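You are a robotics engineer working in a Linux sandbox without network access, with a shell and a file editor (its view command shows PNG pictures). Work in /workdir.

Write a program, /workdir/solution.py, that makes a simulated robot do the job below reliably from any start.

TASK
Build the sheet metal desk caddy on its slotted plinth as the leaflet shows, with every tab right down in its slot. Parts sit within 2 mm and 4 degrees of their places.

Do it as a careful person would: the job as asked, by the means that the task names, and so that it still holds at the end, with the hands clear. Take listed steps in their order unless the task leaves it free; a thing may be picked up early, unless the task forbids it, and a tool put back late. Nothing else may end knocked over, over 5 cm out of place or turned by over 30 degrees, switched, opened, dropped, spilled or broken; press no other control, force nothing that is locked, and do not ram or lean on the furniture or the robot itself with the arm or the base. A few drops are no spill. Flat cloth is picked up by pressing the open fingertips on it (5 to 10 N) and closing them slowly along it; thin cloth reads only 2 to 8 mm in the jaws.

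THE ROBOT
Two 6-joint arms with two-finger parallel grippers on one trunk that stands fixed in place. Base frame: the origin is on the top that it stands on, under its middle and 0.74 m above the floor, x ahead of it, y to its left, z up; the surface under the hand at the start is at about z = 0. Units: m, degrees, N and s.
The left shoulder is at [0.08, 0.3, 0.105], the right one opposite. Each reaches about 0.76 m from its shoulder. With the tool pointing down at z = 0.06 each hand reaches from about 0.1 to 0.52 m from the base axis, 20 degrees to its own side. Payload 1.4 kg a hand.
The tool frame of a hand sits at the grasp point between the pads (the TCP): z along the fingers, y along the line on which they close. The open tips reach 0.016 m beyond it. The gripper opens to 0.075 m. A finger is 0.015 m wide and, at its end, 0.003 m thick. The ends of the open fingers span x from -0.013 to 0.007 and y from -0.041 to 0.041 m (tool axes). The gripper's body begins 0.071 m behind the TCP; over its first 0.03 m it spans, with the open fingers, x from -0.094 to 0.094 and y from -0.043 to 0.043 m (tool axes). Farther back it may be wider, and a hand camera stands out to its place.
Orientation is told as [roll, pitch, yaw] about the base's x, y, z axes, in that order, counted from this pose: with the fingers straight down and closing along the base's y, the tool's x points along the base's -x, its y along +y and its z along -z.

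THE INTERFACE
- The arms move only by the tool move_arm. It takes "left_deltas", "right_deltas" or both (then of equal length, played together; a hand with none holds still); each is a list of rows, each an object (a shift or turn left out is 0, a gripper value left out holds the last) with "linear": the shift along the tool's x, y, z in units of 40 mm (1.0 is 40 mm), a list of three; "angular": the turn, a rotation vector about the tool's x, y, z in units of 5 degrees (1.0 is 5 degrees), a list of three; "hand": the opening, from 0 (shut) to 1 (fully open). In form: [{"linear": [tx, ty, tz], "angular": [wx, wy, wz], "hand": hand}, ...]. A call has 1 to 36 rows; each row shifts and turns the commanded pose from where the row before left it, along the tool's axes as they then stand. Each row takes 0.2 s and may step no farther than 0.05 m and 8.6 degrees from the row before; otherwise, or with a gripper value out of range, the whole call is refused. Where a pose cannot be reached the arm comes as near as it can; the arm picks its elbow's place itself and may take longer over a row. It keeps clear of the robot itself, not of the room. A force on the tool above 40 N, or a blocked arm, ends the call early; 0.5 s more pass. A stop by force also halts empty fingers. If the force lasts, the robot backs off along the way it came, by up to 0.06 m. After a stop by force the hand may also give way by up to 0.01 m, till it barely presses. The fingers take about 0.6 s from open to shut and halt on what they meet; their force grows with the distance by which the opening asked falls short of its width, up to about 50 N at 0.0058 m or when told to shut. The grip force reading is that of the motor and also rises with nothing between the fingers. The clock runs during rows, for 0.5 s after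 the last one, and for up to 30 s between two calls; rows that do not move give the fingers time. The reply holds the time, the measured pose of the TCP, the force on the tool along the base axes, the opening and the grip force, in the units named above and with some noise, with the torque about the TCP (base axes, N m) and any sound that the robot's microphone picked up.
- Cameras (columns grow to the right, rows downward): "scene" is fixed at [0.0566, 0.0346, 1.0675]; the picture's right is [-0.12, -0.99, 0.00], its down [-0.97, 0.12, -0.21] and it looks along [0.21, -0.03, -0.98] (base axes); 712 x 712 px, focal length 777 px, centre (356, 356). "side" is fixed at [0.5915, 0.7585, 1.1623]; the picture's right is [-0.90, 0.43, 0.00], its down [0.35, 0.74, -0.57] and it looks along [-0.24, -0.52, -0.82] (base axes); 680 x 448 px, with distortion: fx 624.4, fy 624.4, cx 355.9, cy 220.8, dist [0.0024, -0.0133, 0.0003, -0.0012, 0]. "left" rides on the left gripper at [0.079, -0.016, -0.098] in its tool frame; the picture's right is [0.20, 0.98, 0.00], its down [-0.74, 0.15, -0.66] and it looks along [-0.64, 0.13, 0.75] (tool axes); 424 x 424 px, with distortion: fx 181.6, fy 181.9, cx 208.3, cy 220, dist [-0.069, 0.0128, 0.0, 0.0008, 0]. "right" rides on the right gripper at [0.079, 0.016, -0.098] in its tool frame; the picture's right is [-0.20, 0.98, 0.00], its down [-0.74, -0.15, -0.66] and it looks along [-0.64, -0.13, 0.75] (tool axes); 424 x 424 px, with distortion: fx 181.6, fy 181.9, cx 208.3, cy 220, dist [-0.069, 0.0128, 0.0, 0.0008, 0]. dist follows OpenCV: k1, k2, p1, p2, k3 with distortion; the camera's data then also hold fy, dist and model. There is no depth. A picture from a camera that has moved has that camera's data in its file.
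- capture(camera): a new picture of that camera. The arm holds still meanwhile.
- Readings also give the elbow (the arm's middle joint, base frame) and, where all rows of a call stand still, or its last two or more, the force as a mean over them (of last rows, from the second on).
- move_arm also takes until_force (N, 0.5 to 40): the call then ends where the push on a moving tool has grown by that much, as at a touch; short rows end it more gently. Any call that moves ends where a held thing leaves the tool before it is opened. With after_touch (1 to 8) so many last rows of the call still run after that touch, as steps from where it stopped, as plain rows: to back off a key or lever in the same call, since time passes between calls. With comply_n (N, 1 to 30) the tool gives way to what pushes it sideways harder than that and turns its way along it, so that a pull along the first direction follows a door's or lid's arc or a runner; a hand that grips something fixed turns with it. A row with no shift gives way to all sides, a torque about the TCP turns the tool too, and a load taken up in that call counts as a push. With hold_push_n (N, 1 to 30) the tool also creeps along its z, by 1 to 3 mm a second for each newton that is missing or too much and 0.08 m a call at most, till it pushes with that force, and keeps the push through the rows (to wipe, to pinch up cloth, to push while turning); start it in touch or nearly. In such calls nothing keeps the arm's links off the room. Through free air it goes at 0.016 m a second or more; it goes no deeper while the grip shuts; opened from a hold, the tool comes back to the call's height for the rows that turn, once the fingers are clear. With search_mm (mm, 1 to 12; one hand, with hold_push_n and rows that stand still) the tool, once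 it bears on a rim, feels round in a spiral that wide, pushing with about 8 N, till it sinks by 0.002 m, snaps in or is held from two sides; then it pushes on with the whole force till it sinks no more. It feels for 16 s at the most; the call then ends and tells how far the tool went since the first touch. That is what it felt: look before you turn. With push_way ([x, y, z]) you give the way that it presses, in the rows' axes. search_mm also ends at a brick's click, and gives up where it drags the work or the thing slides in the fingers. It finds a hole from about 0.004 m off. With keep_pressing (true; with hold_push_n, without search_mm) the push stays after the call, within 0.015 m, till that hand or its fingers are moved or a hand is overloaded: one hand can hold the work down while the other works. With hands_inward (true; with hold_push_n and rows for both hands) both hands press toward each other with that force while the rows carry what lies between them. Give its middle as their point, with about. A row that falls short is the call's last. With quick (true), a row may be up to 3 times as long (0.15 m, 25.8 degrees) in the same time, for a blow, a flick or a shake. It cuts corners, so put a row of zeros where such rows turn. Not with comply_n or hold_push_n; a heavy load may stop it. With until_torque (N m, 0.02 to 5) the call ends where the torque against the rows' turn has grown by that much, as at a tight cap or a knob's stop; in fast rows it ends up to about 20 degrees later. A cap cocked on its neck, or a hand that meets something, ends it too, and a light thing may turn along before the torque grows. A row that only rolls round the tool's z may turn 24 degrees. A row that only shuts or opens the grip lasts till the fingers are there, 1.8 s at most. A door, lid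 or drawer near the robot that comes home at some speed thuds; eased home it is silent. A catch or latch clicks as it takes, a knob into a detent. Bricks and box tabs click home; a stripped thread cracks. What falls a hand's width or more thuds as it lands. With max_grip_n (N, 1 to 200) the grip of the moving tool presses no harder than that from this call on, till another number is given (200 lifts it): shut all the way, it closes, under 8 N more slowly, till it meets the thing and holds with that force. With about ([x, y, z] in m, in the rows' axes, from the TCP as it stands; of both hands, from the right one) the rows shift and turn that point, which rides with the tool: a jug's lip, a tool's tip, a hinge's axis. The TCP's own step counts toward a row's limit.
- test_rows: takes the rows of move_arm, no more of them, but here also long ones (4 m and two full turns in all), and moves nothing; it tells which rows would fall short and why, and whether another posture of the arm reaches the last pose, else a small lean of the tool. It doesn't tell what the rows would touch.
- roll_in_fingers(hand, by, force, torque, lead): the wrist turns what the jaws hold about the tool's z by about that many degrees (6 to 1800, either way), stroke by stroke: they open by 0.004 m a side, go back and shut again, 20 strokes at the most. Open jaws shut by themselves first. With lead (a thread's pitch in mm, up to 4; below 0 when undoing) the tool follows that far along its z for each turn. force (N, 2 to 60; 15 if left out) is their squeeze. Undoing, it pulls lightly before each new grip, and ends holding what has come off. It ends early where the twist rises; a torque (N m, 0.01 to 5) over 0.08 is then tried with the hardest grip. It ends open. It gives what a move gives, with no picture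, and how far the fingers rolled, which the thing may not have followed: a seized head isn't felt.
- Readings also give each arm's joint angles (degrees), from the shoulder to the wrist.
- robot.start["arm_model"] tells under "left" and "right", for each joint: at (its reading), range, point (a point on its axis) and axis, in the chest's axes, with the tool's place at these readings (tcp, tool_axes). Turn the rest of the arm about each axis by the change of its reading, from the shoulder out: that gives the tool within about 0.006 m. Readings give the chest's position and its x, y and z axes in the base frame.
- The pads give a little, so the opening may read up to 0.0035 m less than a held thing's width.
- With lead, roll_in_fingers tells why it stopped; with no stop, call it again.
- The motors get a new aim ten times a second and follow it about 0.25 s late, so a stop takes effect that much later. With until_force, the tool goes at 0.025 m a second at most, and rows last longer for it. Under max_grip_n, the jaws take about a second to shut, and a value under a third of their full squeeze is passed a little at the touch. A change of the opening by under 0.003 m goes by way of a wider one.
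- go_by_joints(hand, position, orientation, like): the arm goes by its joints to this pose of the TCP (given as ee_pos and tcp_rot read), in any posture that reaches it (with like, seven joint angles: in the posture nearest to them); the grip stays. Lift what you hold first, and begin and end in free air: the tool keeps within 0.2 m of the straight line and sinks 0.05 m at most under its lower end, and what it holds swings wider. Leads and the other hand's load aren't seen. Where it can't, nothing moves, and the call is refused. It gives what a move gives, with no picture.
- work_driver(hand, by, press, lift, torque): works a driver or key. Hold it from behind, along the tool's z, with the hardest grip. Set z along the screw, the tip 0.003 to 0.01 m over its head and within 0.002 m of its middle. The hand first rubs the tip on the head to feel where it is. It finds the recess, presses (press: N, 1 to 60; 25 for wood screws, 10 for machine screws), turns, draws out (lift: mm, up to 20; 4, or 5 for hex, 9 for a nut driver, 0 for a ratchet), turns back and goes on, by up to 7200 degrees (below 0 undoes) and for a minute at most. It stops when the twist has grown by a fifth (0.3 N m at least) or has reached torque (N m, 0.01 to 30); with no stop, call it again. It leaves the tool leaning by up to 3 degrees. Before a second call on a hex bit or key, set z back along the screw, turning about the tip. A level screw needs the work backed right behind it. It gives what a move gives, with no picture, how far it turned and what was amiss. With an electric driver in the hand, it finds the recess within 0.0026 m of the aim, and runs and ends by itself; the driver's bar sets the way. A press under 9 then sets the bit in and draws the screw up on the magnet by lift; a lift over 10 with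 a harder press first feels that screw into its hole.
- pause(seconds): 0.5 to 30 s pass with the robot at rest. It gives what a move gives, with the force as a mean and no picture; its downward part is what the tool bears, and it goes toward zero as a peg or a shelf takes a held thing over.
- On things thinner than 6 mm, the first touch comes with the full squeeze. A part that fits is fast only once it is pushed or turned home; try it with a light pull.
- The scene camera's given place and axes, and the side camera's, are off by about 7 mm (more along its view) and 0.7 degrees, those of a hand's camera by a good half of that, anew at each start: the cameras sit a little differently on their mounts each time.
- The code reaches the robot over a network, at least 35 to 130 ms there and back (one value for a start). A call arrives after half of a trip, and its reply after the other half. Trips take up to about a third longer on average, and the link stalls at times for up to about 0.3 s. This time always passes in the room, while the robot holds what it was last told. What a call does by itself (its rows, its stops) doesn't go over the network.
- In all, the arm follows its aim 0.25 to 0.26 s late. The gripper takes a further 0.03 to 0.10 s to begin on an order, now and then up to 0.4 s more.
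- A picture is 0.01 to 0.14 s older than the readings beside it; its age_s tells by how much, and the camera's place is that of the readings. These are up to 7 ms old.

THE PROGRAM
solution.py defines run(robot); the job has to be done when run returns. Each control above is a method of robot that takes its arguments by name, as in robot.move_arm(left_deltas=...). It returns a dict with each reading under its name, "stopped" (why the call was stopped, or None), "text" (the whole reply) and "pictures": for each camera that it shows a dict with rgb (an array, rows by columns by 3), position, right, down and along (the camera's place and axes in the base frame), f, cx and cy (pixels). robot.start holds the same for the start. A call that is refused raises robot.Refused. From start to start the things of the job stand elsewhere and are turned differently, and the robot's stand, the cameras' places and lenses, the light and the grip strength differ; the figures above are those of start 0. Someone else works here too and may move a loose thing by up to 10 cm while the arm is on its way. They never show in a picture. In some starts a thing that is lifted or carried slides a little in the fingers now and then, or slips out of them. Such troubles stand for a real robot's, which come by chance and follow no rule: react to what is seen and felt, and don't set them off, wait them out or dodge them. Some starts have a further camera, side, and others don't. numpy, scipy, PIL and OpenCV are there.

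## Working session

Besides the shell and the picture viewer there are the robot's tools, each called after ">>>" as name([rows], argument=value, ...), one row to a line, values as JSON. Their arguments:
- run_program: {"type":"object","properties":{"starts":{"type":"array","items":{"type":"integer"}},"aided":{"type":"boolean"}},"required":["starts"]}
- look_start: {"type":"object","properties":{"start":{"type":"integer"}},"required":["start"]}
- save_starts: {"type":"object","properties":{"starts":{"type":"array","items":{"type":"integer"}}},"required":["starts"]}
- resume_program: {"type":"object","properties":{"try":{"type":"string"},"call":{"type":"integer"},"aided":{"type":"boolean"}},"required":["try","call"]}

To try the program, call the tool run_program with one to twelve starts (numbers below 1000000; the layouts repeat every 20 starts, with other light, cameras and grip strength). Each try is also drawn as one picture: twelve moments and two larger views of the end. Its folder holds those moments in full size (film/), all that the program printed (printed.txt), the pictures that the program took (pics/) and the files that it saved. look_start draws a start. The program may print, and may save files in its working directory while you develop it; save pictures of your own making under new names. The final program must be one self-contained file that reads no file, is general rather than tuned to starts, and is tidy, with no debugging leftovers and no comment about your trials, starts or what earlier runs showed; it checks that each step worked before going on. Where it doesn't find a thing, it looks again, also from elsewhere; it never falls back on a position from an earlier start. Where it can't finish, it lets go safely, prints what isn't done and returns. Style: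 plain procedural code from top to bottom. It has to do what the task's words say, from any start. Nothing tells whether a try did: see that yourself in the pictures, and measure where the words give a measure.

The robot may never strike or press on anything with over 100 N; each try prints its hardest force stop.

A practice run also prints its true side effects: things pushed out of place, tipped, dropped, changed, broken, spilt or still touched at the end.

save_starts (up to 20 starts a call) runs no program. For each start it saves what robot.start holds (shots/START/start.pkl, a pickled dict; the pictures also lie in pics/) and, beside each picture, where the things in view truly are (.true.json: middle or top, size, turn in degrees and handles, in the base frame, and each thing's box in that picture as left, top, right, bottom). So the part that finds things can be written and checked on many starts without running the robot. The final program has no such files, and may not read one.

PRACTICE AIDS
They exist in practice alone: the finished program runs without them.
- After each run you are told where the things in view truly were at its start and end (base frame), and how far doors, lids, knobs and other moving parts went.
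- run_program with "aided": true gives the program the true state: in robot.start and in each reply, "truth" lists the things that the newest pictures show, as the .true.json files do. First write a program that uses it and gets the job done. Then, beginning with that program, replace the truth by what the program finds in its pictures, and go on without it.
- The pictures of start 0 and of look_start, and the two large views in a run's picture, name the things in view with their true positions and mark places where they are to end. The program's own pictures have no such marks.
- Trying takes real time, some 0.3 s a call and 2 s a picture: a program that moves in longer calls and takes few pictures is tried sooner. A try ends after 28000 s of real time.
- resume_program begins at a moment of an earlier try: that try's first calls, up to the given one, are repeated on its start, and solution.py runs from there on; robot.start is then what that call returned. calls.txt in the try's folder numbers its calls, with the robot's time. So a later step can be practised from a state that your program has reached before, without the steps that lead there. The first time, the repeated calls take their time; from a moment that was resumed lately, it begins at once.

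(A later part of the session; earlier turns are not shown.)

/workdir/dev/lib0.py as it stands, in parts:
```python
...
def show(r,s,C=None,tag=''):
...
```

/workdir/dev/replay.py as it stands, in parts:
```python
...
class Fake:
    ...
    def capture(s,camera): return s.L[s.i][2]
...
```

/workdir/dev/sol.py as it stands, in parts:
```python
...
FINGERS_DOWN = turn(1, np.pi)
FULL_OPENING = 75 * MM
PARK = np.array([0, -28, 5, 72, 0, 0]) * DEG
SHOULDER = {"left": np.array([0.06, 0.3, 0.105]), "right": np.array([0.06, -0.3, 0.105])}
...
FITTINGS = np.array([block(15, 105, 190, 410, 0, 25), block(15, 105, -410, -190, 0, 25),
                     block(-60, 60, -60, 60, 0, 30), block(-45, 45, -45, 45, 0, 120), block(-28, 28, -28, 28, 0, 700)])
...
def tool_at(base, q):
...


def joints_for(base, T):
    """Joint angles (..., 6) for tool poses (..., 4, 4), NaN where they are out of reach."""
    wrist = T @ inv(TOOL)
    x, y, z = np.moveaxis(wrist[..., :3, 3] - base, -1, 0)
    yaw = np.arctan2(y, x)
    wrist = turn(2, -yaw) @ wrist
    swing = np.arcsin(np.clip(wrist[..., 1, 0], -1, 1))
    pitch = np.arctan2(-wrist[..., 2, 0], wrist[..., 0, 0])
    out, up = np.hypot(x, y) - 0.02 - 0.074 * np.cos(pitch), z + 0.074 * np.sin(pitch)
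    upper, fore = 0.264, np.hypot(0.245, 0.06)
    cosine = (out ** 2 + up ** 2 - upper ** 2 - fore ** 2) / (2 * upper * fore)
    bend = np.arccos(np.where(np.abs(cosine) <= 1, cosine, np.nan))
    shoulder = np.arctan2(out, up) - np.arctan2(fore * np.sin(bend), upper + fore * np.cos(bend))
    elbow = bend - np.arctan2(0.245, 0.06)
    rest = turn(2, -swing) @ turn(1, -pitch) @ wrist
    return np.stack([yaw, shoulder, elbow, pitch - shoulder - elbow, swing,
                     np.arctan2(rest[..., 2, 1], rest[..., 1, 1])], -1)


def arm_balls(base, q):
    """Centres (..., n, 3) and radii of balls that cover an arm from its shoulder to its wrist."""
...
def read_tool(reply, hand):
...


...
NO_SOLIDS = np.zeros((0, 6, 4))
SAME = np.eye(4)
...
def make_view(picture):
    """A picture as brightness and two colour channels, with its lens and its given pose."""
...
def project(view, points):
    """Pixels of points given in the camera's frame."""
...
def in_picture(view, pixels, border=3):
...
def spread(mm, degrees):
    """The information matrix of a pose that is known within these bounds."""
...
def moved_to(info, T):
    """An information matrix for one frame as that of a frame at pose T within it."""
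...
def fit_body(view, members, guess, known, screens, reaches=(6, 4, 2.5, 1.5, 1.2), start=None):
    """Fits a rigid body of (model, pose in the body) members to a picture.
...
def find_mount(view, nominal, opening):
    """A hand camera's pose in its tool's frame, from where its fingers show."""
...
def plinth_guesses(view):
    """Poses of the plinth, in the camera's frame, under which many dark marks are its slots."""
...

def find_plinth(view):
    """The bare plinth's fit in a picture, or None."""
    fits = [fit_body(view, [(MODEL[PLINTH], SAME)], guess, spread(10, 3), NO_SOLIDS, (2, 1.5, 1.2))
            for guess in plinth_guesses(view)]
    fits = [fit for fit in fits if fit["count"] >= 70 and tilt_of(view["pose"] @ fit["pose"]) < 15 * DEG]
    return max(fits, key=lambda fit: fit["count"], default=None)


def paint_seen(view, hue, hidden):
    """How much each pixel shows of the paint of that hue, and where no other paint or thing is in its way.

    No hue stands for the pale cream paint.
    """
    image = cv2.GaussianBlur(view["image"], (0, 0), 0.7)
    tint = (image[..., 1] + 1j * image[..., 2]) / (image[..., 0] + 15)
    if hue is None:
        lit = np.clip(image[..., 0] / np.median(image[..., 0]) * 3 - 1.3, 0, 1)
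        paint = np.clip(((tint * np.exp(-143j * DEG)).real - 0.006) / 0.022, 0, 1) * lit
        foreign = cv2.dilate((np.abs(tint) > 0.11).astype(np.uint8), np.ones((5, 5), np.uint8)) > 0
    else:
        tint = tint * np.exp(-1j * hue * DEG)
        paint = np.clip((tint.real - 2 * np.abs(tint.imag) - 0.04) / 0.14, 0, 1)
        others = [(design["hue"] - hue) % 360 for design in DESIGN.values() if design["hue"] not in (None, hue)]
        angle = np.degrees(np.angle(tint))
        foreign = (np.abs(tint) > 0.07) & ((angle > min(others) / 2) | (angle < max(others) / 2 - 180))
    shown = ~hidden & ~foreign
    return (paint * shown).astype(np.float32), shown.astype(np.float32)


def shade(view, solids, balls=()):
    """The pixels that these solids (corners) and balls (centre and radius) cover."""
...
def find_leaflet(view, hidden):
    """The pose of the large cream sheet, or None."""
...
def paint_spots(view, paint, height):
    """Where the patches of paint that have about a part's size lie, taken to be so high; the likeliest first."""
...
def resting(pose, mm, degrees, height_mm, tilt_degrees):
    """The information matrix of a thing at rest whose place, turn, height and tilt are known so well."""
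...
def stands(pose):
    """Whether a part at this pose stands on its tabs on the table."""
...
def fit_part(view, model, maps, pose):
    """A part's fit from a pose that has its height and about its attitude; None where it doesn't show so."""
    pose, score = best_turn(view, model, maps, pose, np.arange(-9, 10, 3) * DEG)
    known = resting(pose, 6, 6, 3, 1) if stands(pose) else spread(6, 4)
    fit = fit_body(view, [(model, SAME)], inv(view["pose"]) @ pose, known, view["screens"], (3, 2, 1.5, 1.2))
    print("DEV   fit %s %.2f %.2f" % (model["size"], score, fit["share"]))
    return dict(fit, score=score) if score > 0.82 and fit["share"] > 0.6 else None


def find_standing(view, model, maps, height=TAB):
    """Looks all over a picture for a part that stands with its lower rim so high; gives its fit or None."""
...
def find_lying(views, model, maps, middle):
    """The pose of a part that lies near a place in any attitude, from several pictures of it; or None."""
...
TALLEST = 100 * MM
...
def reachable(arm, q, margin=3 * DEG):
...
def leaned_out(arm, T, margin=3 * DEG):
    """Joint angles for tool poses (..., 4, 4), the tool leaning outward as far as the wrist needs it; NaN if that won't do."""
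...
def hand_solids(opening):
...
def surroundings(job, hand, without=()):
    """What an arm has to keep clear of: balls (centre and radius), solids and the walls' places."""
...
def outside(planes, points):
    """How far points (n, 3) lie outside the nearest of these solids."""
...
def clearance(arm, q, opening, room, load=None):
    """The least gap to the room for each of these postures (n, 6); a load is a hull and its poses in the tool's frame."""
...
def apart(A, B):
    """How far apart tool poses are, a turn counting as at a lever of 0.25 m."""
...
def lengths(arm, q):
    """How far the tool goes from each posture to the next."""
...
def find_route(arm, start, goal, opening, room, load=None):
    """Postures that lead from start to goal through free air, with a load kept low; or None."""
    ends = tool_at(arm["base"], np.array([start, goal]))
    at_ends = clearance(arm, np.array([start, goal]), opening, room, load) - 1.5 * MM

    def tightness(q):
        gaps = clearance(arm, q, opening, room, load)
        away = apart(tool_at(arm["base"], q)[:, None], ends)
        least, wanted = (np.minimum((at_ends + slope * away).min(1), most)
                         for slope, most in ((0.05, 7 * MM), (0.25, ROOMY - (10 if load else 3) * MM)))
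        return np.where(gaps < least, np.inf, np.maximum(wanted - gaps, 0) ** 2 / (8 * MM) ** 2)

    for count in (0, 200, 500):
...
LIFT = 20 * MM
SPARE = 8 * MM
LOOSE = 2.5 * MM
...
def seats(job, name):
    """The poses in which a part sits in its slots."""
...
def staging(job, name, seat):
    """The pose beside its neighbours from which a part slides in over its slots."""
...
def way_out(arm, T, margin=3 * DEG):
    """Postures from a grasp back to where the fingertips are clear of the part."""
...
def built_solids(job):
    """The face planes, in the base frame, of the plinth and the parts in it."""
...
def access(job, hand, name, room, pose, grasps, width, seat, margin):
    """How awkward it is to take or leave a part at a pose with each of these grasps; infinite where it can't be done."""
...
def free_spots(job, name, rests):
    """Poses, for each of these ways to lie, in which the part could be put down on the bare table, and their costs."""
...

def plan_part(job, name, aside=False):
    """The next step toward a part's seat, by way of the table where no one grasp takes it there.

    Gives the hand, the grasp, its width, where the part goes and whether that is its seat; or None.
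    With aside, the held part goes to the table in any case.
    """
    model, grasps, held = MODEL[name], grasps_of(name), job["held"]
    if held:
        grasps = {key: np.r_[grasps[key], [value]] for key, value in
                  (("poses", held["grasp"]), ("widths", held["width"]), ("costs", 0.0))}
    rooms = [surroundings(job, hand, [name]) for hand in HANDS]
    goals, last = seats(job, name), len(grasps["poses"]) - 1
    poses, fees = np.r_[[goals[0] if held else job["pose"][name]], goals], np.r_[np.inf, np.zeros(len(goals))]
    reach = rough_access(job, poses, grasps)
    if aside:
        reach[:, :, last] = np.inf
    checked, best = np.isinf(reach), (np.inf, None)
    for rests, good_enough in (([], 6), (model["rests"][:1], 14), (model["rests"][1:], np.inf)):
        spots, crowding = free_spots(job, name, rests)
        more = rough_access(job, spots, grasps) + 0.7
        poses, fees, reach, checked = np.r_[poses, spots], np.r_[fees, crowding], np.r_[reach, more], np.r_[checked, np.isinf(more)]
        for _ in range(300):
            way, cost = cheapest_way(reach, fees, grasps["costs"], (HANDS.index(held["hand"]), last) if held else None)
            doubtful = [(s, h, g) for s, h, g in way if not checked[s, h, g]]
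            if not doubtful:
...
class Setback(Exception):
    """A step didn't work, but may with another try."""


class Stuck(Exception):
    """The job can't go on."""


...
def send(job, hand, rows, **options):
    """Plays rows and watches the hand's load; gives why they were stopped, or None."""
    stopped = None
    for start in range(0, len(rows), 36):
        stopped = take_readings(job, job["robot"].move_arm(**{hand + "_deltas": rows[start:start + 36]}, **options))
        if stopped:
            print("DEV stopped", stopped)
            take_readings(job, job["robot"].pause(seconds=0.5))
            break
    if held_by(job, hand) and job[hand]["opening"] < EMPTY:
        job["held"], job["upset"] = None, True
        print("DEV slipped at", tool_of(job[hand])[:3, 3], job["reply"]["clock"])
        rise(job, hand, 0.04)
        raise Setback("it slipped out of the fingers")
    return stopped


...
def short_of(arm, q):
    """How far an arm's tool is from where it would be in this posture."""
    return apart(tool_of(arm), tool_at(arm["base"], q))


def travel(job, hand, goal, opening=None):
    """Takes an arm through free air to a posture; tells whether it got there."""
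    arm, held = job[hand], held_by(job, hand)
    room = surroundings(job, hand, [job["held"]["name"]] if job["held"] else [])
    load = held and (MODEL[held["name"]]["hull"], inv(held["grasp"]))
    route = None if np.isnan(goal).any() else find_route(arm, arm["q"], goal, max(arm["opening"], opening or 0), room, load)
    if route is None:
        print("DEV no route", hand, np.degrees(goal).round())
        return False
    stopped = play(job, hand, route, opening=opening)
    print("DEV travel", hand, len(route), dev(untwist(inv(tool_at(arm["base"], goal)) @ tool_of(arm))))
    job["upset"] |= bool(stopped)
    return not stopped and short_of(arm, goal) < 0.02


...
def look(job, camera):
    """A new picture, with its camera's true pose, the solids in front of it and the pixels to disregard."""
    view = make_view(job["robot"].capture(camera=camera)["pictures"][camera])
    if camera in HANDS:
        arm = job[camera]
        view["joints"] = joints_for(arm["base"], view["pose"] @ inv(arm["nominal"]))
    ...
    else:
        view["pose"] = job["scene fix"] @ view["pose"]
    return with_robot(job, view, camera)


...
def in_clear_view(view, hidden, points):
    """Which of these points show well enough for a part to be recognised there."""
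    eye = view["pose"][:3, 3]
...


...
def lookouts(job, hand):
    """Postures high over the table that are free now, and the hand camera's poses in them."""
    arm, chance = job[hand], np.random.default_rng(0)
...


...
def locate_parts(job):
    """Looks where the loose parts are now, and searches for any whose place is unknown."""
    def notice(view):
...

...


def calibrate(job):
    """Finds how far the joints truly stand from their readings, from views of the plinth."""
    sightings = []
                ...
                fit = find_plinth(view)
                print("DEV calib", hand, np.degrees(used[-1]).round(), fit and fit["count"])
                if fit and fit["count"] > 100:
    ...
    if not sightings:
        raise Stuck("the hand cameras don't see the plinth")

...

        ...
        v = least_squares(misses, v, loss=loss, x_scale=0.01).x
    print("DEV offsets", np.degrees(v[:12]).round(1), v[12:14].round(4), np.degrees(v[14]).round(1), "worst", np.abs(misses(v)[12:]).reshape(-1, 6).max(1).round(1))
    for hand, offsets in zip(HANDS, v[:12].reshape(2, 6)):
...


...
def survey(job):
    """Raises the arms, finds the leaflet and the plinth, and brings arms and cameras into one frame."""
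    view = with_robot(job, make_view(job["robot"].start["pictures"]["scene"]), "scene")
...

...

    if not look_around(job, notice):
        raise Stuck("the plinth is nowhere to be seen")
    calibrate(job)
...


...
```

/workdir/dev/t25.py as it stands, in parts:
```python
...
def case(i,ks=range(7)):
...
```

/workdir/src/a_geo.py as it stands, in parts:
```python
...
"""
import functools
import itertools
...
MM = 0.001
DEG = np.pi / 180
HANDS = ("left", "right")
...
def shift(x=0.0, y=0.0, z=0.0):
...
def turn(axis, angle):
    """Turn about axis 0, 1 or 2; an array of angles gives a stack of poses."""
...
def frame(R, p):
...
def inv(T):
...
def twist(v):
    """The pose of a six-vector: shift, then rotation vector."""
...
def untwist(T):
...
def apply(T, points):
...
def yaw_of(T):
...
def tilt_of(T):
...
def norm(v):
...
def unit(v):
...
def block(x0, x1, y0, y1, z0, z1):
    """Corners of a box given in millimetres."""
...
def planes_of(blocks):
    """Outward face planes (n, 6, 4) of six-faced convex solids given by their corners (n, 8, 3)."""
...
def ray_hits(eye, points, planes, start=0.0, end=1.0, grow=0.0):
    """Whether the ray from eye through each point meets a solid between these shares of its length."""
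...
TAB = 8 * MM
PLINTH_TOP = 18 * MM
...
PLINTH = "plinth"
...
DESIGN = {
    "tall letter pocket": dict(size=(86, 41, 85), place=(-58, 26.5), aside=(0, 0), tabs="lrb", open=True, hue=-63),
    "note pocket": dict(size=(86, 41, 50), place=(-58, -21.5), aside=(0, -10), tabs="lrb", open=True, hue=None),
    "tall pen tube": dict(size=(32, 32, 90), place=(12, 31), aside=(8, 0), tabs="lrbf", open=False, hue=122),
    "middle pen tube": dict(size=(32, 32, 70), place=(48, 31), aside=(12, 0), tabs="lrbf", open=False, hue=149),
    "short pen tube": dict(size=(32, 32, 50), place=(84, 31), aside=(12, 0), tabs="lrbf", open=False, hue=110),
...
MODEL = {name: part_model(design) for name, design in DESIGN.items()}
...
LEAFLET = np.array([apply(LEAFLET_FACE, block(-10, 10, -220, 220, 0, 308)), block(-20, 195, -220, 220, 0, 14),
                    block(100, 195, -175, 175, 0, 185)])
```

```bash
cd /workdir; cat dev/wrap.py dev/replay.py dev/build.py dev/viz.py dev/lib0.py; cat dev/t29.py; ls; ls runs 2>/dev/null | tail -20
```

```text
import sys,os,pickle,time,traceback,io
sys.path.insert(0,'/workdir/dev')
import sol
from lib0 import Log
def run(robot):
    R=Log(robot);t0=time.process_time()
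    import builtins,collections
    P=builtins.print;F=open('dev.txt','w');said=[]
    def pr(*a,**k):
        P('[%d]'%(len(R.L)-1),*a,file=F,flush=True)
        if not str(a[0]).startswith(('DEV','====')): said.append('[%d] '%(len(R.L)-1)+' '.join(map(str,a)))
    sol.print=pr
    def dump(job): pickle.dump({k:v for k,v in job.items() if k!='robot'},open('job_%d.pkl'%(len(R.L)-1),'wb'))
    bi=sol.build_in
    def build_in(job,name):
        dump(job)
        pr('==== BUILD',name,'cpu %.0f'%(time.process_time()-t0))
        return bi(job,name)
    sol.build_in=build_in
    for f in ('hover','locate_parts'):
        def g(job,*a,_f=getattr(sol,f),**k): dump(job);return _f(job,*a,**k)
        setattr(sol,f,g)
    if os.path.exists('/workdir/dev/inject.py'):
        import inject;inject.install(sol,R,pr)
    try: sol.run(R)
    finally:
        R.save();P('\n'.join(said[:8]+(['...']+said[-2:] if len(said)>10 else said[8:])));P('cpu %.0f calls %d'%(time.process_time()-t0,len(R.L)))
# replays a logged run offline through the current code as long as calls match in kind
from viz import *
import sol,io,contextlib,copy
class Done(Exception): pass
class Fake:
    def __init__(s,L,i): s.L=L;s.i=i;s.start=L[0][2]
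    def capture(s,camera): return s.L[s.i][2]
def load(run): return pickle.load(open(f'/workdir/runs/{run}/log.pkl','rb'))
def job_at(run,n): return pickle.load(open(f'/workdir/runs/{run}/job_{n}.pkl','rb'))
def goto(job,L,c):
    job['robot']=Fake(L,c)
    j=c
    while 'left_ee_pos' not in L[j][2]: j-=1
    take_readings(job,L[j][2])
def quiet(f,*a):
    with contextlib.redirect_stdout(io.StringIO()): return f(*a)
def rgb_of(L,c): return L[c][2]['pictures'][L[c][1]['camera']]['rgb']
def hold(job,name,hand,idx,fine=False):
    g=grasps_of(name,fine);job['held']=dict(name=name,hand=hand,grasp=g['poses'][idx],width=g['widths'][idx]);job['pose'].pop(name,None)
import glob,sys,os
src=''.join(open(f).read() for f in sorted(glob.glob('/workdir/src/*.py'))).rstrip()+'\n'
if not os.path.exists('/workdir/dev/sol.py') or open('/workdir/dev/sol.py').read()!=src:
    open('/workdir/dev/sol.%d'%os.getpid(),'w').write(src);os.replace('/workdir/dev/sol.%d'%os.getpid(),'/workdir/dev/sol.py')
import sys;sys.path.insert(0,'/workdir/dev')
import build
from sol import *
import pickle,json
np.set_printoptions(precision=3,suppress=True,linewidth=170)
NONE=np.zeros((0,6,4));I4=np.eye(4)
def nice(v): return np.round(np.r_[v[:3]/MM,v[3:]/DEG],2)
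def draw(rgb,view,items,box=None,S=4,gamma=.75,wire=()):
    """items: (model,T_cam,screens)"""
    pts=[];
    for m,T,sc in items:
        s=visible_edges(view,m,T,sc);pts.append((project(view,apply(T,s[0])),s[4]))
    if box is None:
        a=pts[0][0];box=[*np.maximum(a.min(0)-10,0).astype(int),*(a.max(0)+10).astype(int)]
    im=rgb[box[1]:box[3],box[0]:box[2],::-1];im=(255*(im/255)**gamma).astype(np.uint8)
    im=cv2.resize(im,None,fx=S,fy=S,interpolation=cv2.INTER_CUBIC)
    f=lambda p:tuple(int(x) for x in np.round(((p-box[:2])+.5)*S*16-8))
    for a,o in pts:
        for p,k in zip(a,o): cv2.circle(im,f(p),18,(255,0,255) if k else (255,255,0),-1,cv2.LINE_AA,4)
    for B in wire:
        for i in range(8):
            for b in (1,2,4):
                if not i&b:
                    L=project(view,np.linspace(B[i],B[i|b],6))
                    for p,q in zip(L,L[1:]): cv2.line(im,f(p),f(q),(0,255,0),1,cv2.LINE_AA,4)
    return im
def sheet(ims,cols,out='/workdir/v/a.png'):
    h=max(i.shape[0] for i in ims);w=max(i.shape[1] for i in ims)
    ims=[cv2.copyMakeBorder(i,0,h-i.shape[0],0,w-i.shape[1],0) for i in ims]
    while len(ims)%cols: ims.append(ims[0]*0)
    cv2.imwrite(out,np.vstack([np.hstack(ims[i:i+cols]) for i in range(0,len(ims),cols)]))
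def caps(run):
    L=pickle.load(open(f'/workdir/runs/{run}/log.pkl','rb'));out={}
    for i,(n,k,o) in enumerate(L):
        if 'clock' in o: last=o
        if n=='capture': out[i]=(k['camera'],o['pictures'][k['camera']],last)
    return out
def plots(rows,W=1300,H=170):
    """rows: list of lists of series"""
    ims=[]
    for ss in rows:
        im=np.full((H,W,3),255,np.uint8);lo=min(np.min(s) for s in ss);hi=max(np.max(s) for s in ss)+1e-9
        for s,c in zip(ss,((200,80,0),(0,0,220),(0,150,0),(0,0,0))):
            p=np.c_[np.linspace(50,W-5,len(s)),(H-6)-(np.array(s)-lo)/(hi-lo)*(H-12)].astype(np.int32)
            cv2.polylines(im,[p],False,c,1,cv2.LINE_AA)
            for x in p: cv2.circle(im,tuple(map(int,x)),2,c,-1)
        cv2.putText(im,'%.2f'%hi,(0,12),0,.4,(0,0,0));cv2.putText(im,'%.2f'%lo,(0,H-4),0,.4,(0,0,0));im[-1]=0;ims.append(im)
    sheet(ims,1)
import numpy as np, pickle, time, os
from scipy.spatial.transform import Rotation as Ro
np.set_printoptions(precision=4,suppress=True,linewidth=170)
R0=np.diag([-1.,1,-1])
def rpy(r): return Ro.from_euler('xyz',r,degrees=True).as_matrix()@R0
def torpy(R): return Ro.from_matrix(R@R0.T).as_euler('xyz',degrees=True)
def mk(R,p):
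    T=np.eye(4);T[:3,:3]=R;T[:3,3]=p;return T
def pose(r,s): return mk(rpy(r[s+'_tcp_rot']),r[s+'_ee_pos'])
def rot(v): return Ro.from_rotvec(v).as_matrix()
def rv(R): return Ro.from_matrix(R).as_rotvec()
class Log:
    def __init__(s,robot): s.r=robot;s.L=[('start',{},robot.start)];s.start=robot.start;s.Refused=robot.Refused
    def __getattr__(s,n):
        f=getattr(s.r,n)
        def g(**k):
            t=time.time();o=f(**k);s.L.append((n,k,o));s.dt=time.time()-t;return o
        return g
    def save(s): pickle.dump(s.L,open('log.pkl','wb'))
def rows_to(A,B,hand=None,step=.03,ang=6,n=None):
    d=B[:3,3]-A[:3,3];w=rv(A[:3,:3].T@B[:3,:3])
    n=n or max(1,int(np.ceil(max(np.linalg.norm(d)/step,np.degrees(np.linalg.norm(w))/ang))))
    out=[]
    for i in range(n):
        R=A[:3,:3]@rot(w*i/n)
        r={'linear':[float(x) for x in R.T@d/n/.04],'angular':[float(x) for x in np.degrees(w)/n/5]}
        if hand is not None: r['hand']=hand
        out.append(r)
    return out
def show(r,s,C=None,tag=''):
    T=pose(r,s)
    e='' if C is None else ' err %s %s'%(np.round((T[:3,3]-C[:3,3])*1000,1),np.round(np.degrees(rv(T[:3,:3]@C[:3,:3].T)),1))
    print(tag,'t',r['clock'],s,r[s+'_ee_pos'],r[s+'_tcp_rot'],e,'F',r[s+'_ft_force'],'w',r[s+'_grip_width'],r[s+'_grip_force'],'q',r[s+'_joint angles'],r['stopped'])
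# pictures from several runs: run:call ...
from replay import *
S=float(sys.argv[1]);cols=int(sys.argv[2]);box=eval(sys.argv[3]);ims=[];Ls={}
for a in sys.argv[4:]:
    run,c=a.split(':');c=int(c);run=run.replace('s','_start')
    if run not in Ls: Ls[run]=load(run)
    im=rgb_of(Ls[run],c)[...,::-1]
    if box: im=im[box[1]:box[3],box[0]:box[2]]
    im=cv2.resize((255*(im/255)**.75).astype(np.uint8),None,fx=S,fy=S,interpolation=cv2.INTER_CUBIC);cv2.putText(im,a,(5,20),0,.6,(0,0,255),2);ims.append(im)
sheet(ims,cols)
dev
pics
runs
shots
solution.py
src
start0
v
013_start0
014_start0
015_start0
015_start2
016_start0
016_start1
016_start2
016_start3
017_start0
017_start1
017_start2
017_start3
018_start10
018_start11
018_start4
018_start5
018_start6
018_start7
018_start8
018_start9
```

```bash
cd /workdir; cat dev/t16.py; cat dev/t25.py; ls dev; ls shots/0 shots/0/pics; cat shots/0/pics/*scene.true.json | head -60
```

```text
from viz import *
import time,os,sol,collections,io,contextlib
def truth(s):
    tr={t['name']:t for c in ('scene','left','right','side') if os.path.exists(f'/workdir/shots/{s}/pics/000_{c}.true.json') for t in json.load(open(f'/workdir/shots/{s}/pics/000_{c}.true.json'))['things']}
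    return tr
tT=lambda t:shift(*t['centre'][:2],0)@turn(2,t['yaw']*DEG)
def mount(h):
    k=1 if h=='left' else -1
    return frame(Rotation.from_matrix(np.array([[.2*k,.98,0],[-.74,.15*k,-.66],[-.64,.13*k,.75]]).T).as_matrix(),[.079,-.016*k,-.098])
def parked(h): return PARK+[(22 if h=='left' else -15)*DEG,0,0,0,0,0]
START=pickle.load(open('/workdir/shots/0/start.pkl','rb'))
def fake(s,rng):
    tr=truth(s)
    job=dict(floor=0,placed=[],held=None,failed=collections.defaultdict(list),pose={n:tT(tr[n])@shift(z=TAB) for n in DESIGN if n in tr},leaflet=tT(tr['leaflet'])@turn(2,np.pi/2)@shift(-.09))
    job['pose'][PLINTH]=tT(tr['slotted plinth'])@shift(z=.018)
    for n in DESIGN:
        if n not in job['pose']: job['pose'][n]=free_spots(dict(job,sides=(-.5,.5),left=dict(base=SHOULDER['left'],q=PARK),right=dict(base=SHOULDER['right'],q=PARK)),n,MODEL[n]['rests'][:1])[0][-1]
    ys=[T[1,3] for T in job['pose'].values()];job['sides']=(min(-.5,min(ys)-.12),max(.52,max(ys)+.14))
    for h in HANDS: job[h]=dict(base=SHOULDER[h],offsets=rng.normal(size=6)*np.array([1.3,.5,.5,2.5,1.3,3.5])*DEG,q=parked(h),mount=mount(h),lens=make_view(START['pictures'][h]))
    return job
def quiet(f,*a):
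    with contextlib.redirect_stdout(io.StringIO()): return f(*a)
def do(job,n,routes=True,verbose=False):
    txt=''
    for k in range(6):
        t0=time.time();p=plan_part(job,n) if verbose else quiet(plan_part,job,n);t1=time.time()
        if p is None: return txt+' NONE(%.0f)'%(t1-t0)
        arm=job[p['hand']];room=surroundings(job,p['hand'],[n]);G=p['grasp']
        txt+=' %s%s%d c%.1f'%(p['hand'][0],'w' if p['width']<.01 else 'a',np.degrees(np.arctan2(G[2,0],-G[2,2])).round(),p['cost'])
        if p['seat']:
            o=io.StringIO()
            with contextlib.redirect_stdout(o): blindness(dict(job,loud=1),arm,n,p['pose'],G,p['width'])
            txt+=' B'+'/'.join(o.getvalue().split()[2:])
        if routes:
            a=way_out(arm,job['pose'][n]@G);a[2]=leaned_out(arm,shift(z=LIFT)@job['pose'][n]@G)
            b=leaned_out(arm,staging(job,n,p['pose'])@G) if p['seat'] else leaned_out(arm,shift(z=LIFT)@p['pose']@G)
            r0=find_route(arm,arm['q'],a[-1],p['width']+.016,surroundings(job,p['hand']))
            load=(MODEL[n]['hull'],inv(G))
            r=find_route(arm,a[2],b,p['width'],room,load)
            txt+=('!0' if r0 is None else '')+('!1' if r is None else ' h%d/%d'%(apply(tool_at(arm['base'],filled(arm,[a[2],*r],.02))@load[1],load[0])[...,2].min(1).max()*1000,len(r)))
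        txt+='(%.0f,%.0f)'%(t1-t0,time.time()-t1)
        job['pose'][n]=p['pose']
        if p['seat']: return txt
    return txt+' LOOP'
if __name__=='__main__':
  for n in DESIGN: print(n,len(grasps_of(n)['poses']),len(MODEL[n]['rests']))
  for s in range(int(sys.argv[1]),int(sys.argv[2])):
    job=fake(s,np.random.default_rng(s));out=[]
    for n in DESIGN:
        out.append(do(job,n,verbose=len(sys.argv)>3))
        job['pose'][n]=seats(job,n)[0];job['placed'].append(n)
    print(s,' |'.join(out),flush=True)
# fallen-part stress test: python t25.py A B [names]
from t24 import *
def case(i,ks=range(7)):
    rng=np.random.default_rng(i);s=i%20;job=fake(s,rng);names=list(DESIGN);k=rng.choice(ks);n=names[k]
    for m in names[:k]: job['pose'][m]=seats(job,m)[0];job['placed'].append(m)
    M=MODEL[n];a,b=job['pose'][n][:3,3],seats(job,n)[0][:3,3]
    good=[r for r in M['rests'][1:] if r[2,2]>-.5]
    while True:
        r=rng.integers(len(good));p=a+(b-a)*rng.random()+rng.normal(0,.03,3)
        T=shift(p[0],p[1],0)@turn(2,rng.uniform(0,7))@good[r]
        room=surroundings(job,'left',[n]);c=apply(T,M['cloud'])
        if (cdist(c,room['balls'][:,:3])-room['balls'][:,3]).min()>0 and outside(room['planes'],c).min()>0: break
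    job['pose'][n]=T
    return job,n,r
if __name__=='__main__':
  print([len(grasps_of(n)['poses']) for n in DESIGN])
  for i in range(int(sys.argv[1]),int(sys.argv[2])):
    job,n,r=case(i,eval(sys.argv[3]));T=job['pose'][n]
    print(i,n,'up',T[2,:3].round(1),'at',T[:2,3].round(2),do(job,n,routes=False),flush=True)
__pycache__
build.py
cal.pkl
chk.py
kin0.py
lib0.py
lib1.py
mont.py
plinth_mean.npy
rect.py
replay.py
seefit.py
slots.py
sol.py
sum.py
t1.py
t10.py
t11.py
t12.py
t13.py
t14.py
t15.py
t16.py
t17.py
t18.py
t19.py
t2.pkl
t2.py
t20.py
t21.py
t22.py
t23.py
t24.py
t25.py
t26.py
t27.py
t28.py
t29.py
t3.py
t30.py
t4.py
t5.py
t6.py
t7.py
t8.py
t9.py
viz.py
wrap.py
shots/0:
pics
start.pkl

shots/0/pics:
000_left.json
000_left.png
000_left.true.json
000_right.json
000_right.png
000_right.true.json
000_scene.json
000_scene.png
000_scene.true.json
000_side.json
000_side.png
000_side.true.json
{"time_s": 0.0, "things": [{"name": "slotted plinth", "centre": [0.247, 0.019, 0.009], "size": [0.22, 0.122, 0.018], "yaw": -28.0, "tilt": 0, "foot_top_z": [0.0, 0.018], "box": [277, 282, 416, 461]}, {"name": "tall letter pocket", "centre": [0.359, 0.397, 0.047], "size": [0.086, 0.041, 0.093], "yaw": -65.0, "tilt": 0, "foot_top_z": [0.0, 0.093], "box": [69, 281, 103, 321]}, {"name": "note pocket", "centre": [0.519, -0.236, 0.029], "size": [0.086, 0.041, 0.058], "yaw": 78.0, "tilt": 0, "foot_top_z": [0.0, 0.058], "box": [469, 136, 537, 184]}, {"name": "tall pen tube", "centre": [0.291, -0.234, 0.049], "size": [0.032, 0.032, 0.098], "yaw": 64.0, "tilt": 0, "foot_top_z": [0.0, 0.098], "box": [510, 287, 554, 332]}, {"name": "middle pen tube", "centre": [0.287, 0.218, 0.039], "size": [0.032, 0.032, 0.078], "yaw": -174.0, "tilt": 0, "foot_top_z": [0.0, 0.078], "box": [177, 335, 214, 372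]}, {"name": "short pen tube", "centre": [0.422, -0.326, 0.029], "size": [0.032, 0.032, 0.058], "yaw": -33.0, "tilt": 0, "foot_top_z": [0.0, 0.058], "box": [558, 196, 596, 237]}, {"name": "clip well", "centre": [0.212, 0.222, 0.016], "size": [0.044, 0.036, 0.032], "yaw": -75.0, "tilt": 0, "foot_top_z": [0.0, 0.032], "box": [180, 393, 221, 432]}, {"name": "ticket pocket", "centre": [0.41, -0.165, 0.023], "size": [0.05, 0.031, 0.046], "yaw": 133.0, "tilt": 0, "foot_top_z": [0.0, 0.046], "box": [443, 215, 485, 263]}, {"name": "leaflet", "centre": [0.57, 0.094, 0.133], "size": [0.42, 0.193, 0.265], "yaw": -87.0, "tilt": 0, "foot_top_z": [0.0, 0.265], "box": [57, 0, 424, 246]}]}
```

```bash
cd /workdir; cp -r src /tmp/src_mid; cat > src/g_move.py <<'EOF'
# ---------------------------------------------------------------- moving

EMPTY = 0.45 * MM


class Setback(Exception):
    """A step didn't work, but may with another try."""


class Stuck(Exception):
    """The job can't go on."""


def take_readings(job, reply):
    for hand in HANDS:
        arm = job[hand]
        arm["q"] = joints_for(arm["base"], read_tool(reply, hand)) + arm["offsets"]
        arm["opening"] = reply[hand + "_grip_width"]
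        arm["force"] = np.array(reply[hand + "_ft_force"])
    job["reply"] = reply
    return reply["stopped"]


def tool_of(arm):
    return tool_at(arm["base"], arm["q"])


def held_by(job, hand):
    return job["held"] if job["held"] and job["held"]["hand"] == hand else None


def send(job, hand, rows, **options):
    """Plays rows and watches the hand's load; gives why they were stopped, or None."""
    stopped = None
    for start in range(0, len(rows), 36):
        stopped = take_readings(job, job["robot"].move_arm(**{hand + "_deltas": rows[start:start + 36]}, **options))
        if stopped:
            print("DEV stopped", stopped)
            take_readings(job, job["robot"].pause(seconds=0.5))
            break
    held = held_by(job, hand)
    if held and job[hand]["opening"] < max(EMPTY, held["width"] - 8 * MM):
        print("DEV slipped at", tool_of(job[hand])[:3, 3], job["reply"]["clock"])
        job["held"] = None
        job["upset"].add(held["name"])
        rise(job, hand, 0.04)
        raise Setback("it slipped out of the fingers")
    return stopped


def play(job, hand, route, pace=0.03, opening=None, **options):
    """Moves an arm through these postures, slowly near each of them; gives why it stopped short, or None."""
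    if np.isnan(route).any():
        return "out of reach"
    arm = job[hand]
    path = [arm["q"]]
    for goal in route:
        start, marks = path[-1], [1e-9]
        length = 8 * lengths(arm, np.linspace(start, goal, 9)).max()
        while len(marks) == 1 or marks[-1] < length:
            marks.append(marks[-1] + min(pace, 0.012 + 0.4 * min(marks[-1], length - marks[-1])))
        path += [start + (goal - start) * mark / marks[-1] for mark in marks[1:]]
    poses = tool_at(arm["base"], np.array(path) - arm["offsets"])
    steps = [untwist(inv(a) @ b) for a, b in zip(poses, poses[1:])]
    rows = [{"linear": (step[:3] / 0.04).tolist(), "angular": (step[3:] / (5 * DEG)).tolist()} for step in steps]
    if opening is not None:
        rows[0]["hand"] = float(min(opening / FULL_OPENING, 1))
    return send(job, hand, rows, **options)


def rise(job, hand, step, **options):
    """Moves a hand straight up, or down, if its arm can."""
    return play(job, hand, [leaned_out(job[hand], shift(z=step) @ tool_of(job[hand]), -1 * DEG)], **options)


def set_jaws(job, hand, opening):
    send(job, hand, [{"hand": float(min(opening / FULL_OPENING, 1))}, {}, {}])


def short_of(arm, q):
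    """How far an arm's tool is from where it would be in this posture."""
    return apart(tool_of(arm), tool_at(arm["base"], q))


def travel(job, hand, goal, opening=None):
    """Takes an arm through free air to a posture; tells whether it got there."""
    arm, held = job[hand], held_by(job, hand)
    load = held and (MODEL[held["name"]]["hull"], inv(held["grasp"]))
    route = find_route(arm, arm["q"], goal, max(arm["opening"], opening or 0), surroundings(job, hand), load)
    if route is None:
        print("DEV no route", hand, np.degrees(goal).round())
        return False
    stopped = play(job, hand, route, opening=opening)
    print("DEV travel", hand, len(route), dev(untwist(inv(tool_at(arm["base"], goal)) @ tool_of(arm))))
    return not stopped and short_of(arm, goal) < 0.02


def park(job, hand):
    """Draws an arm back out of the scene camera's way; tells whether it got there."""
    goal = PARK + [(22 if hand == "left" else -15) * DEG, 0, 0, 0, 0, 0]
    return np.abs(job[hand]["q"] - goal).max() < 10 * DEG or travel(job, hand, goal)


def park_both(job):
    for hand in HANDS:
        park(job, hand)


def other_hand(hand):
    return HANDS[1 - HANDS.index(hand)]


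# ---------------------------------------------------------------- looking

def look(job, camera):
    """A new picture, with its camera's true pose, the solids in front of it and the pixels to disregard."""
    view = make_view(job["robot"].capture(camera=camera)["pictures"][camera])
    if camera in HANDS:
        arm = job[camera]
        view["joints"] = joints_for(arm["base"], view["pose"] @ inv(arm["nominal"]))
        view["pose"] = tool_at(arm["base"], view["joints"] + arm["offsets"]) @ arm["mount"]
    else:
        view["pose"] = job["scene fix"] @ view["pose"]
    return with_robot(job, view, camera)


def with_robot(job, view, camera):
    solids, balls = [*FITTINGS], []
    for hand in HANDS:
        arm = job[hand]
        if hand == camera:
            solids += list(apply(view["pose"] @ inv(arm["mount"]), hand_solids(arm["opening"])[:7]))
        else:
            solids += list(apply(tool_of(arm), hand_solids(arm["opening"])))
            balls += list(np.c_[arm_balls(arm["base"], arm["q"])])
    return dict(view, camera=camera, robot=shade(view, solids, balls),
                screens=planes_of(apply(inv(view["pose"]), np.array(solids[len(FITTINGS):]))))


def hidden_from(job, view, pale=False):
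    """The pixels in which no loose part, or no pale one, is to be looked for."""
    solids = [] if job["leaflet"] is None else list(apply(job["leaflet"], LEAFLET))
    if pale:
        solids += [apply(job["pose"][name], MODEL[name]["hull"]) for name in [PLINTH] + job["placed"]]
    return view["robot"] | shade(view, solids)


def paint_for(job, view, name):
    hue = MODEL[name]["hue"]
    return paint_seen(view, hue, hidden_from(job, view, hue is None))


def in_clear_view(view, hidden, points):
    """Which of these points show well enough for a part to be recognised there."""
    eye = view["pose"][:3, 3]
    seen = apply(inv(view["pose"]), points)
    pixels = project(view, seen)
    columns, rows = np.clip(pixels.round().astype(int), 0, np.array(hidden.shape[::-1]) - 1).T
    return (in_picture(view, pixels, 8) & ~hidden[rows, columns] & (seen[:, 2] > 0.02)
            & (eye[2] > 0.55 * norm(points - eye)))


def lookouts(job, hand):
    """Postures high over the table that are free now, and the hand camera's poses in them."""
    arm, chance = job[hand], np.random.default_rng(0)
    bearing, radius, height, lean, roll = chance.uniform((-2, 0.12, 0.14, -0.5, -1.9), (2, 0.44, 0.2, 0.15, 1.9), (900, 5)).T
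    T = turn(2, bearing) @ turn(1, lean) @ turn(0, chance.normal(0, 0.2, 900)) @ turn(2, roll) @ FINGERS_DOWN
    T[:, :3, 3] = np.c_[arm["base"][0] + radius * np.cos(bearing), arm["base"][1] + radius * np.sin(bearing), height]
    q = joints_for(arm["base"], T)
    q = q[reachable(arm, q, 6 * DEG)]
    q = q[clearance(arm, q, FULL_OPENING, dict(surroundings(job, hand), floor=TALLEST)) > 0.022]
    return q, tool_at(arm["base"], q) @ arm["mount"]


def in_sight(job, cameras, points):
    """For each hand camera's pose, which points neither the fingers nor the built parts would hide."""
    x, y, z = np.moveaxis(apply(inv(cameras), points), -1, 0)
    solids = built_solids(job)[1:] if job["placed"] else NO_SOLIDS
    hidden = np.array([ray_hits(eye, points, solids, end=0.9) for eye in cameras[:, :3, 3]], bool).reshape(z.shape)
    return ((np.abs(x) < 0.9 * z) & (y > -0.95 * z) & (y < -0.1 * z) & ~hidden
            & (cameras[:, 2:3, 3] > 0.58 * np.sqrt(x * x + y * y + z * z)))


def next_view(job, hands, merit, visited):
    """A picture from the lookout of most merit that isn't among the visited ones; None if no hand gets to one."""
    choices = []
    for hand in hands:
        if not held_by(job, hand):
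            q, cameras = lookouts(job, hand)
            choices += zip(merit(q, cameras), itertools.repeat(hand), q, cameras)
    choices = [choice for choice in choices if all(norm(choice[2] - q) > 1e-6 for q, _ in visited)]
    for _, hand, q, camera in sorted(choices, key=lambda choice: -choice[0])[:6]:
        visited.append((q, camera))
        if park(job, other_hand(hand)) and travel(job, hand, q, FULL_OPENING):
            return look(job, hand)
    return None


def close_views(job, points, count, hands=HANDS):
    """Up to so many pictures of these points from near by, each from another side and in another posture."""
    middle, visited = points.mean(0), []

    def merit(q, cameras):
        sights = cameras[:, :3, 3] - middle
        novelty = [np.minimum(norm(q - old), 1.8) + 1.5 * np.minimum(norm(unit(sights) - unit(camera[:3, 3] - middle)), 0.6)
                   for old, camera in visited]
        return 4 * in_sight(job, cameras, points).mean(1) - 8 * norm(sights) + np.min(novelty or [0], 0)

    for _ in range(count):
        view = next_view(job, hands, merit, visited)
        if view is None:
            return
        yield view


def look_around(job):
    """Pictures of the table, the scene camera's and the hands' by turns, the least seen places first."""
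    places = np.array(list(itertools.product(np.arange(-0.03, 0.62, 0.03), np.arange(-0.63, 0.64, 0.03), [0.03])))
    interest, visited = np.ones(len(places)), []
    for count in range(20):
        view = count % 2 and next_view(job, HANDS, lambda _, cameras: in_sight(job, cameras, places) @ interest, visited)
        view = view or look(job, "scene")
        yield view
        hidden = cv2.dilate(hidden_from(job, view).astype(np.uint8), np.ones((15, 15))) > 0
        interest *= np.where(in_clear_view(view, hidden, places), 0.15, 1)
        if job["leaflet"] is not None:
            interest *= outside(planes_of(apply(job["leaflet"], LEAFLET)), places * [1, 1, 0.2]) > 0


# ---------------------------------------------------------------- knowing where things are

def settled(name, pose, eye):
    """A thing's pose as seen from eye, set level if it stands, and moved along the sight onto the table if that is near."""
    if name == PLINTH or stands(pose):
        pose = shift(*pose[:3, 3]) @ turn(2, yaw_of(pose))
    lowest, sight = apply(pose, MODEL[name]["blocks"].reshape(-1, 3))[:, 2].min(), pose[:3, 3] - eye
    return shift(*(-lowest * sight / sight[2])) @ pose if name == PLINTH or lowest < 6 * MM else pose


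def loose_parts(job):
    return [name for name in DESIGN if name not in job["placed"] and not (job["held"] and job["held"]["name"] == name)]


def missing_parts(job):
    return [name for name in loose_parts(job) if name not in job["pose"]]


def record(job, name, pose):
    """Notes a loose part's pose, and that the room reaches at least so far."""
    job["pose"][name] = pose
    job["sides"] = min(job["sides"][0], pose[1, 3] - 0.12), max(job["sides"][1], pose[1, 3] + 0.14)


def note_parts(job, view, names):
    """Brings the places of these loose parts up to date; gives the poses of those that show."""
    seen, from_afar = {}, view["camera"] == "scene"
    for name in names:
        model, maps, old = MODEL[name], paint_for(job, view, name), job["pose"].get(name)
        fit = old is not None and fit_part(view, model, maps, old)
        unmoved = fit and norm((view["pose"] @ fit["pose"] - old)[:3, 3]) < 0.02
        if not unmoved and name not in job["upset"]:
            fit = find_standing(view, model, maps) or fit
        print("DEV note", name, view["camera"], "old" if unmoved else "new", fit and "%.2f %.2f" % (fit["score"], fit["share"]), fit and (view["pose"] @ fit["pose"])[:3, 3].round(4))
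        if fit:
            seen[name] = view["pose"] @ fit["pose"]
            if not (unmoved and from_afar):
                record(job, name, settled(name, seen[name], view["pose"][:3, 3]))
        elif from_afar and old is not None and in_clear_view(view, maps[1] == 0, apply(old, model["cloud"])).mean() > 0.8:
            del job["pose"][name]
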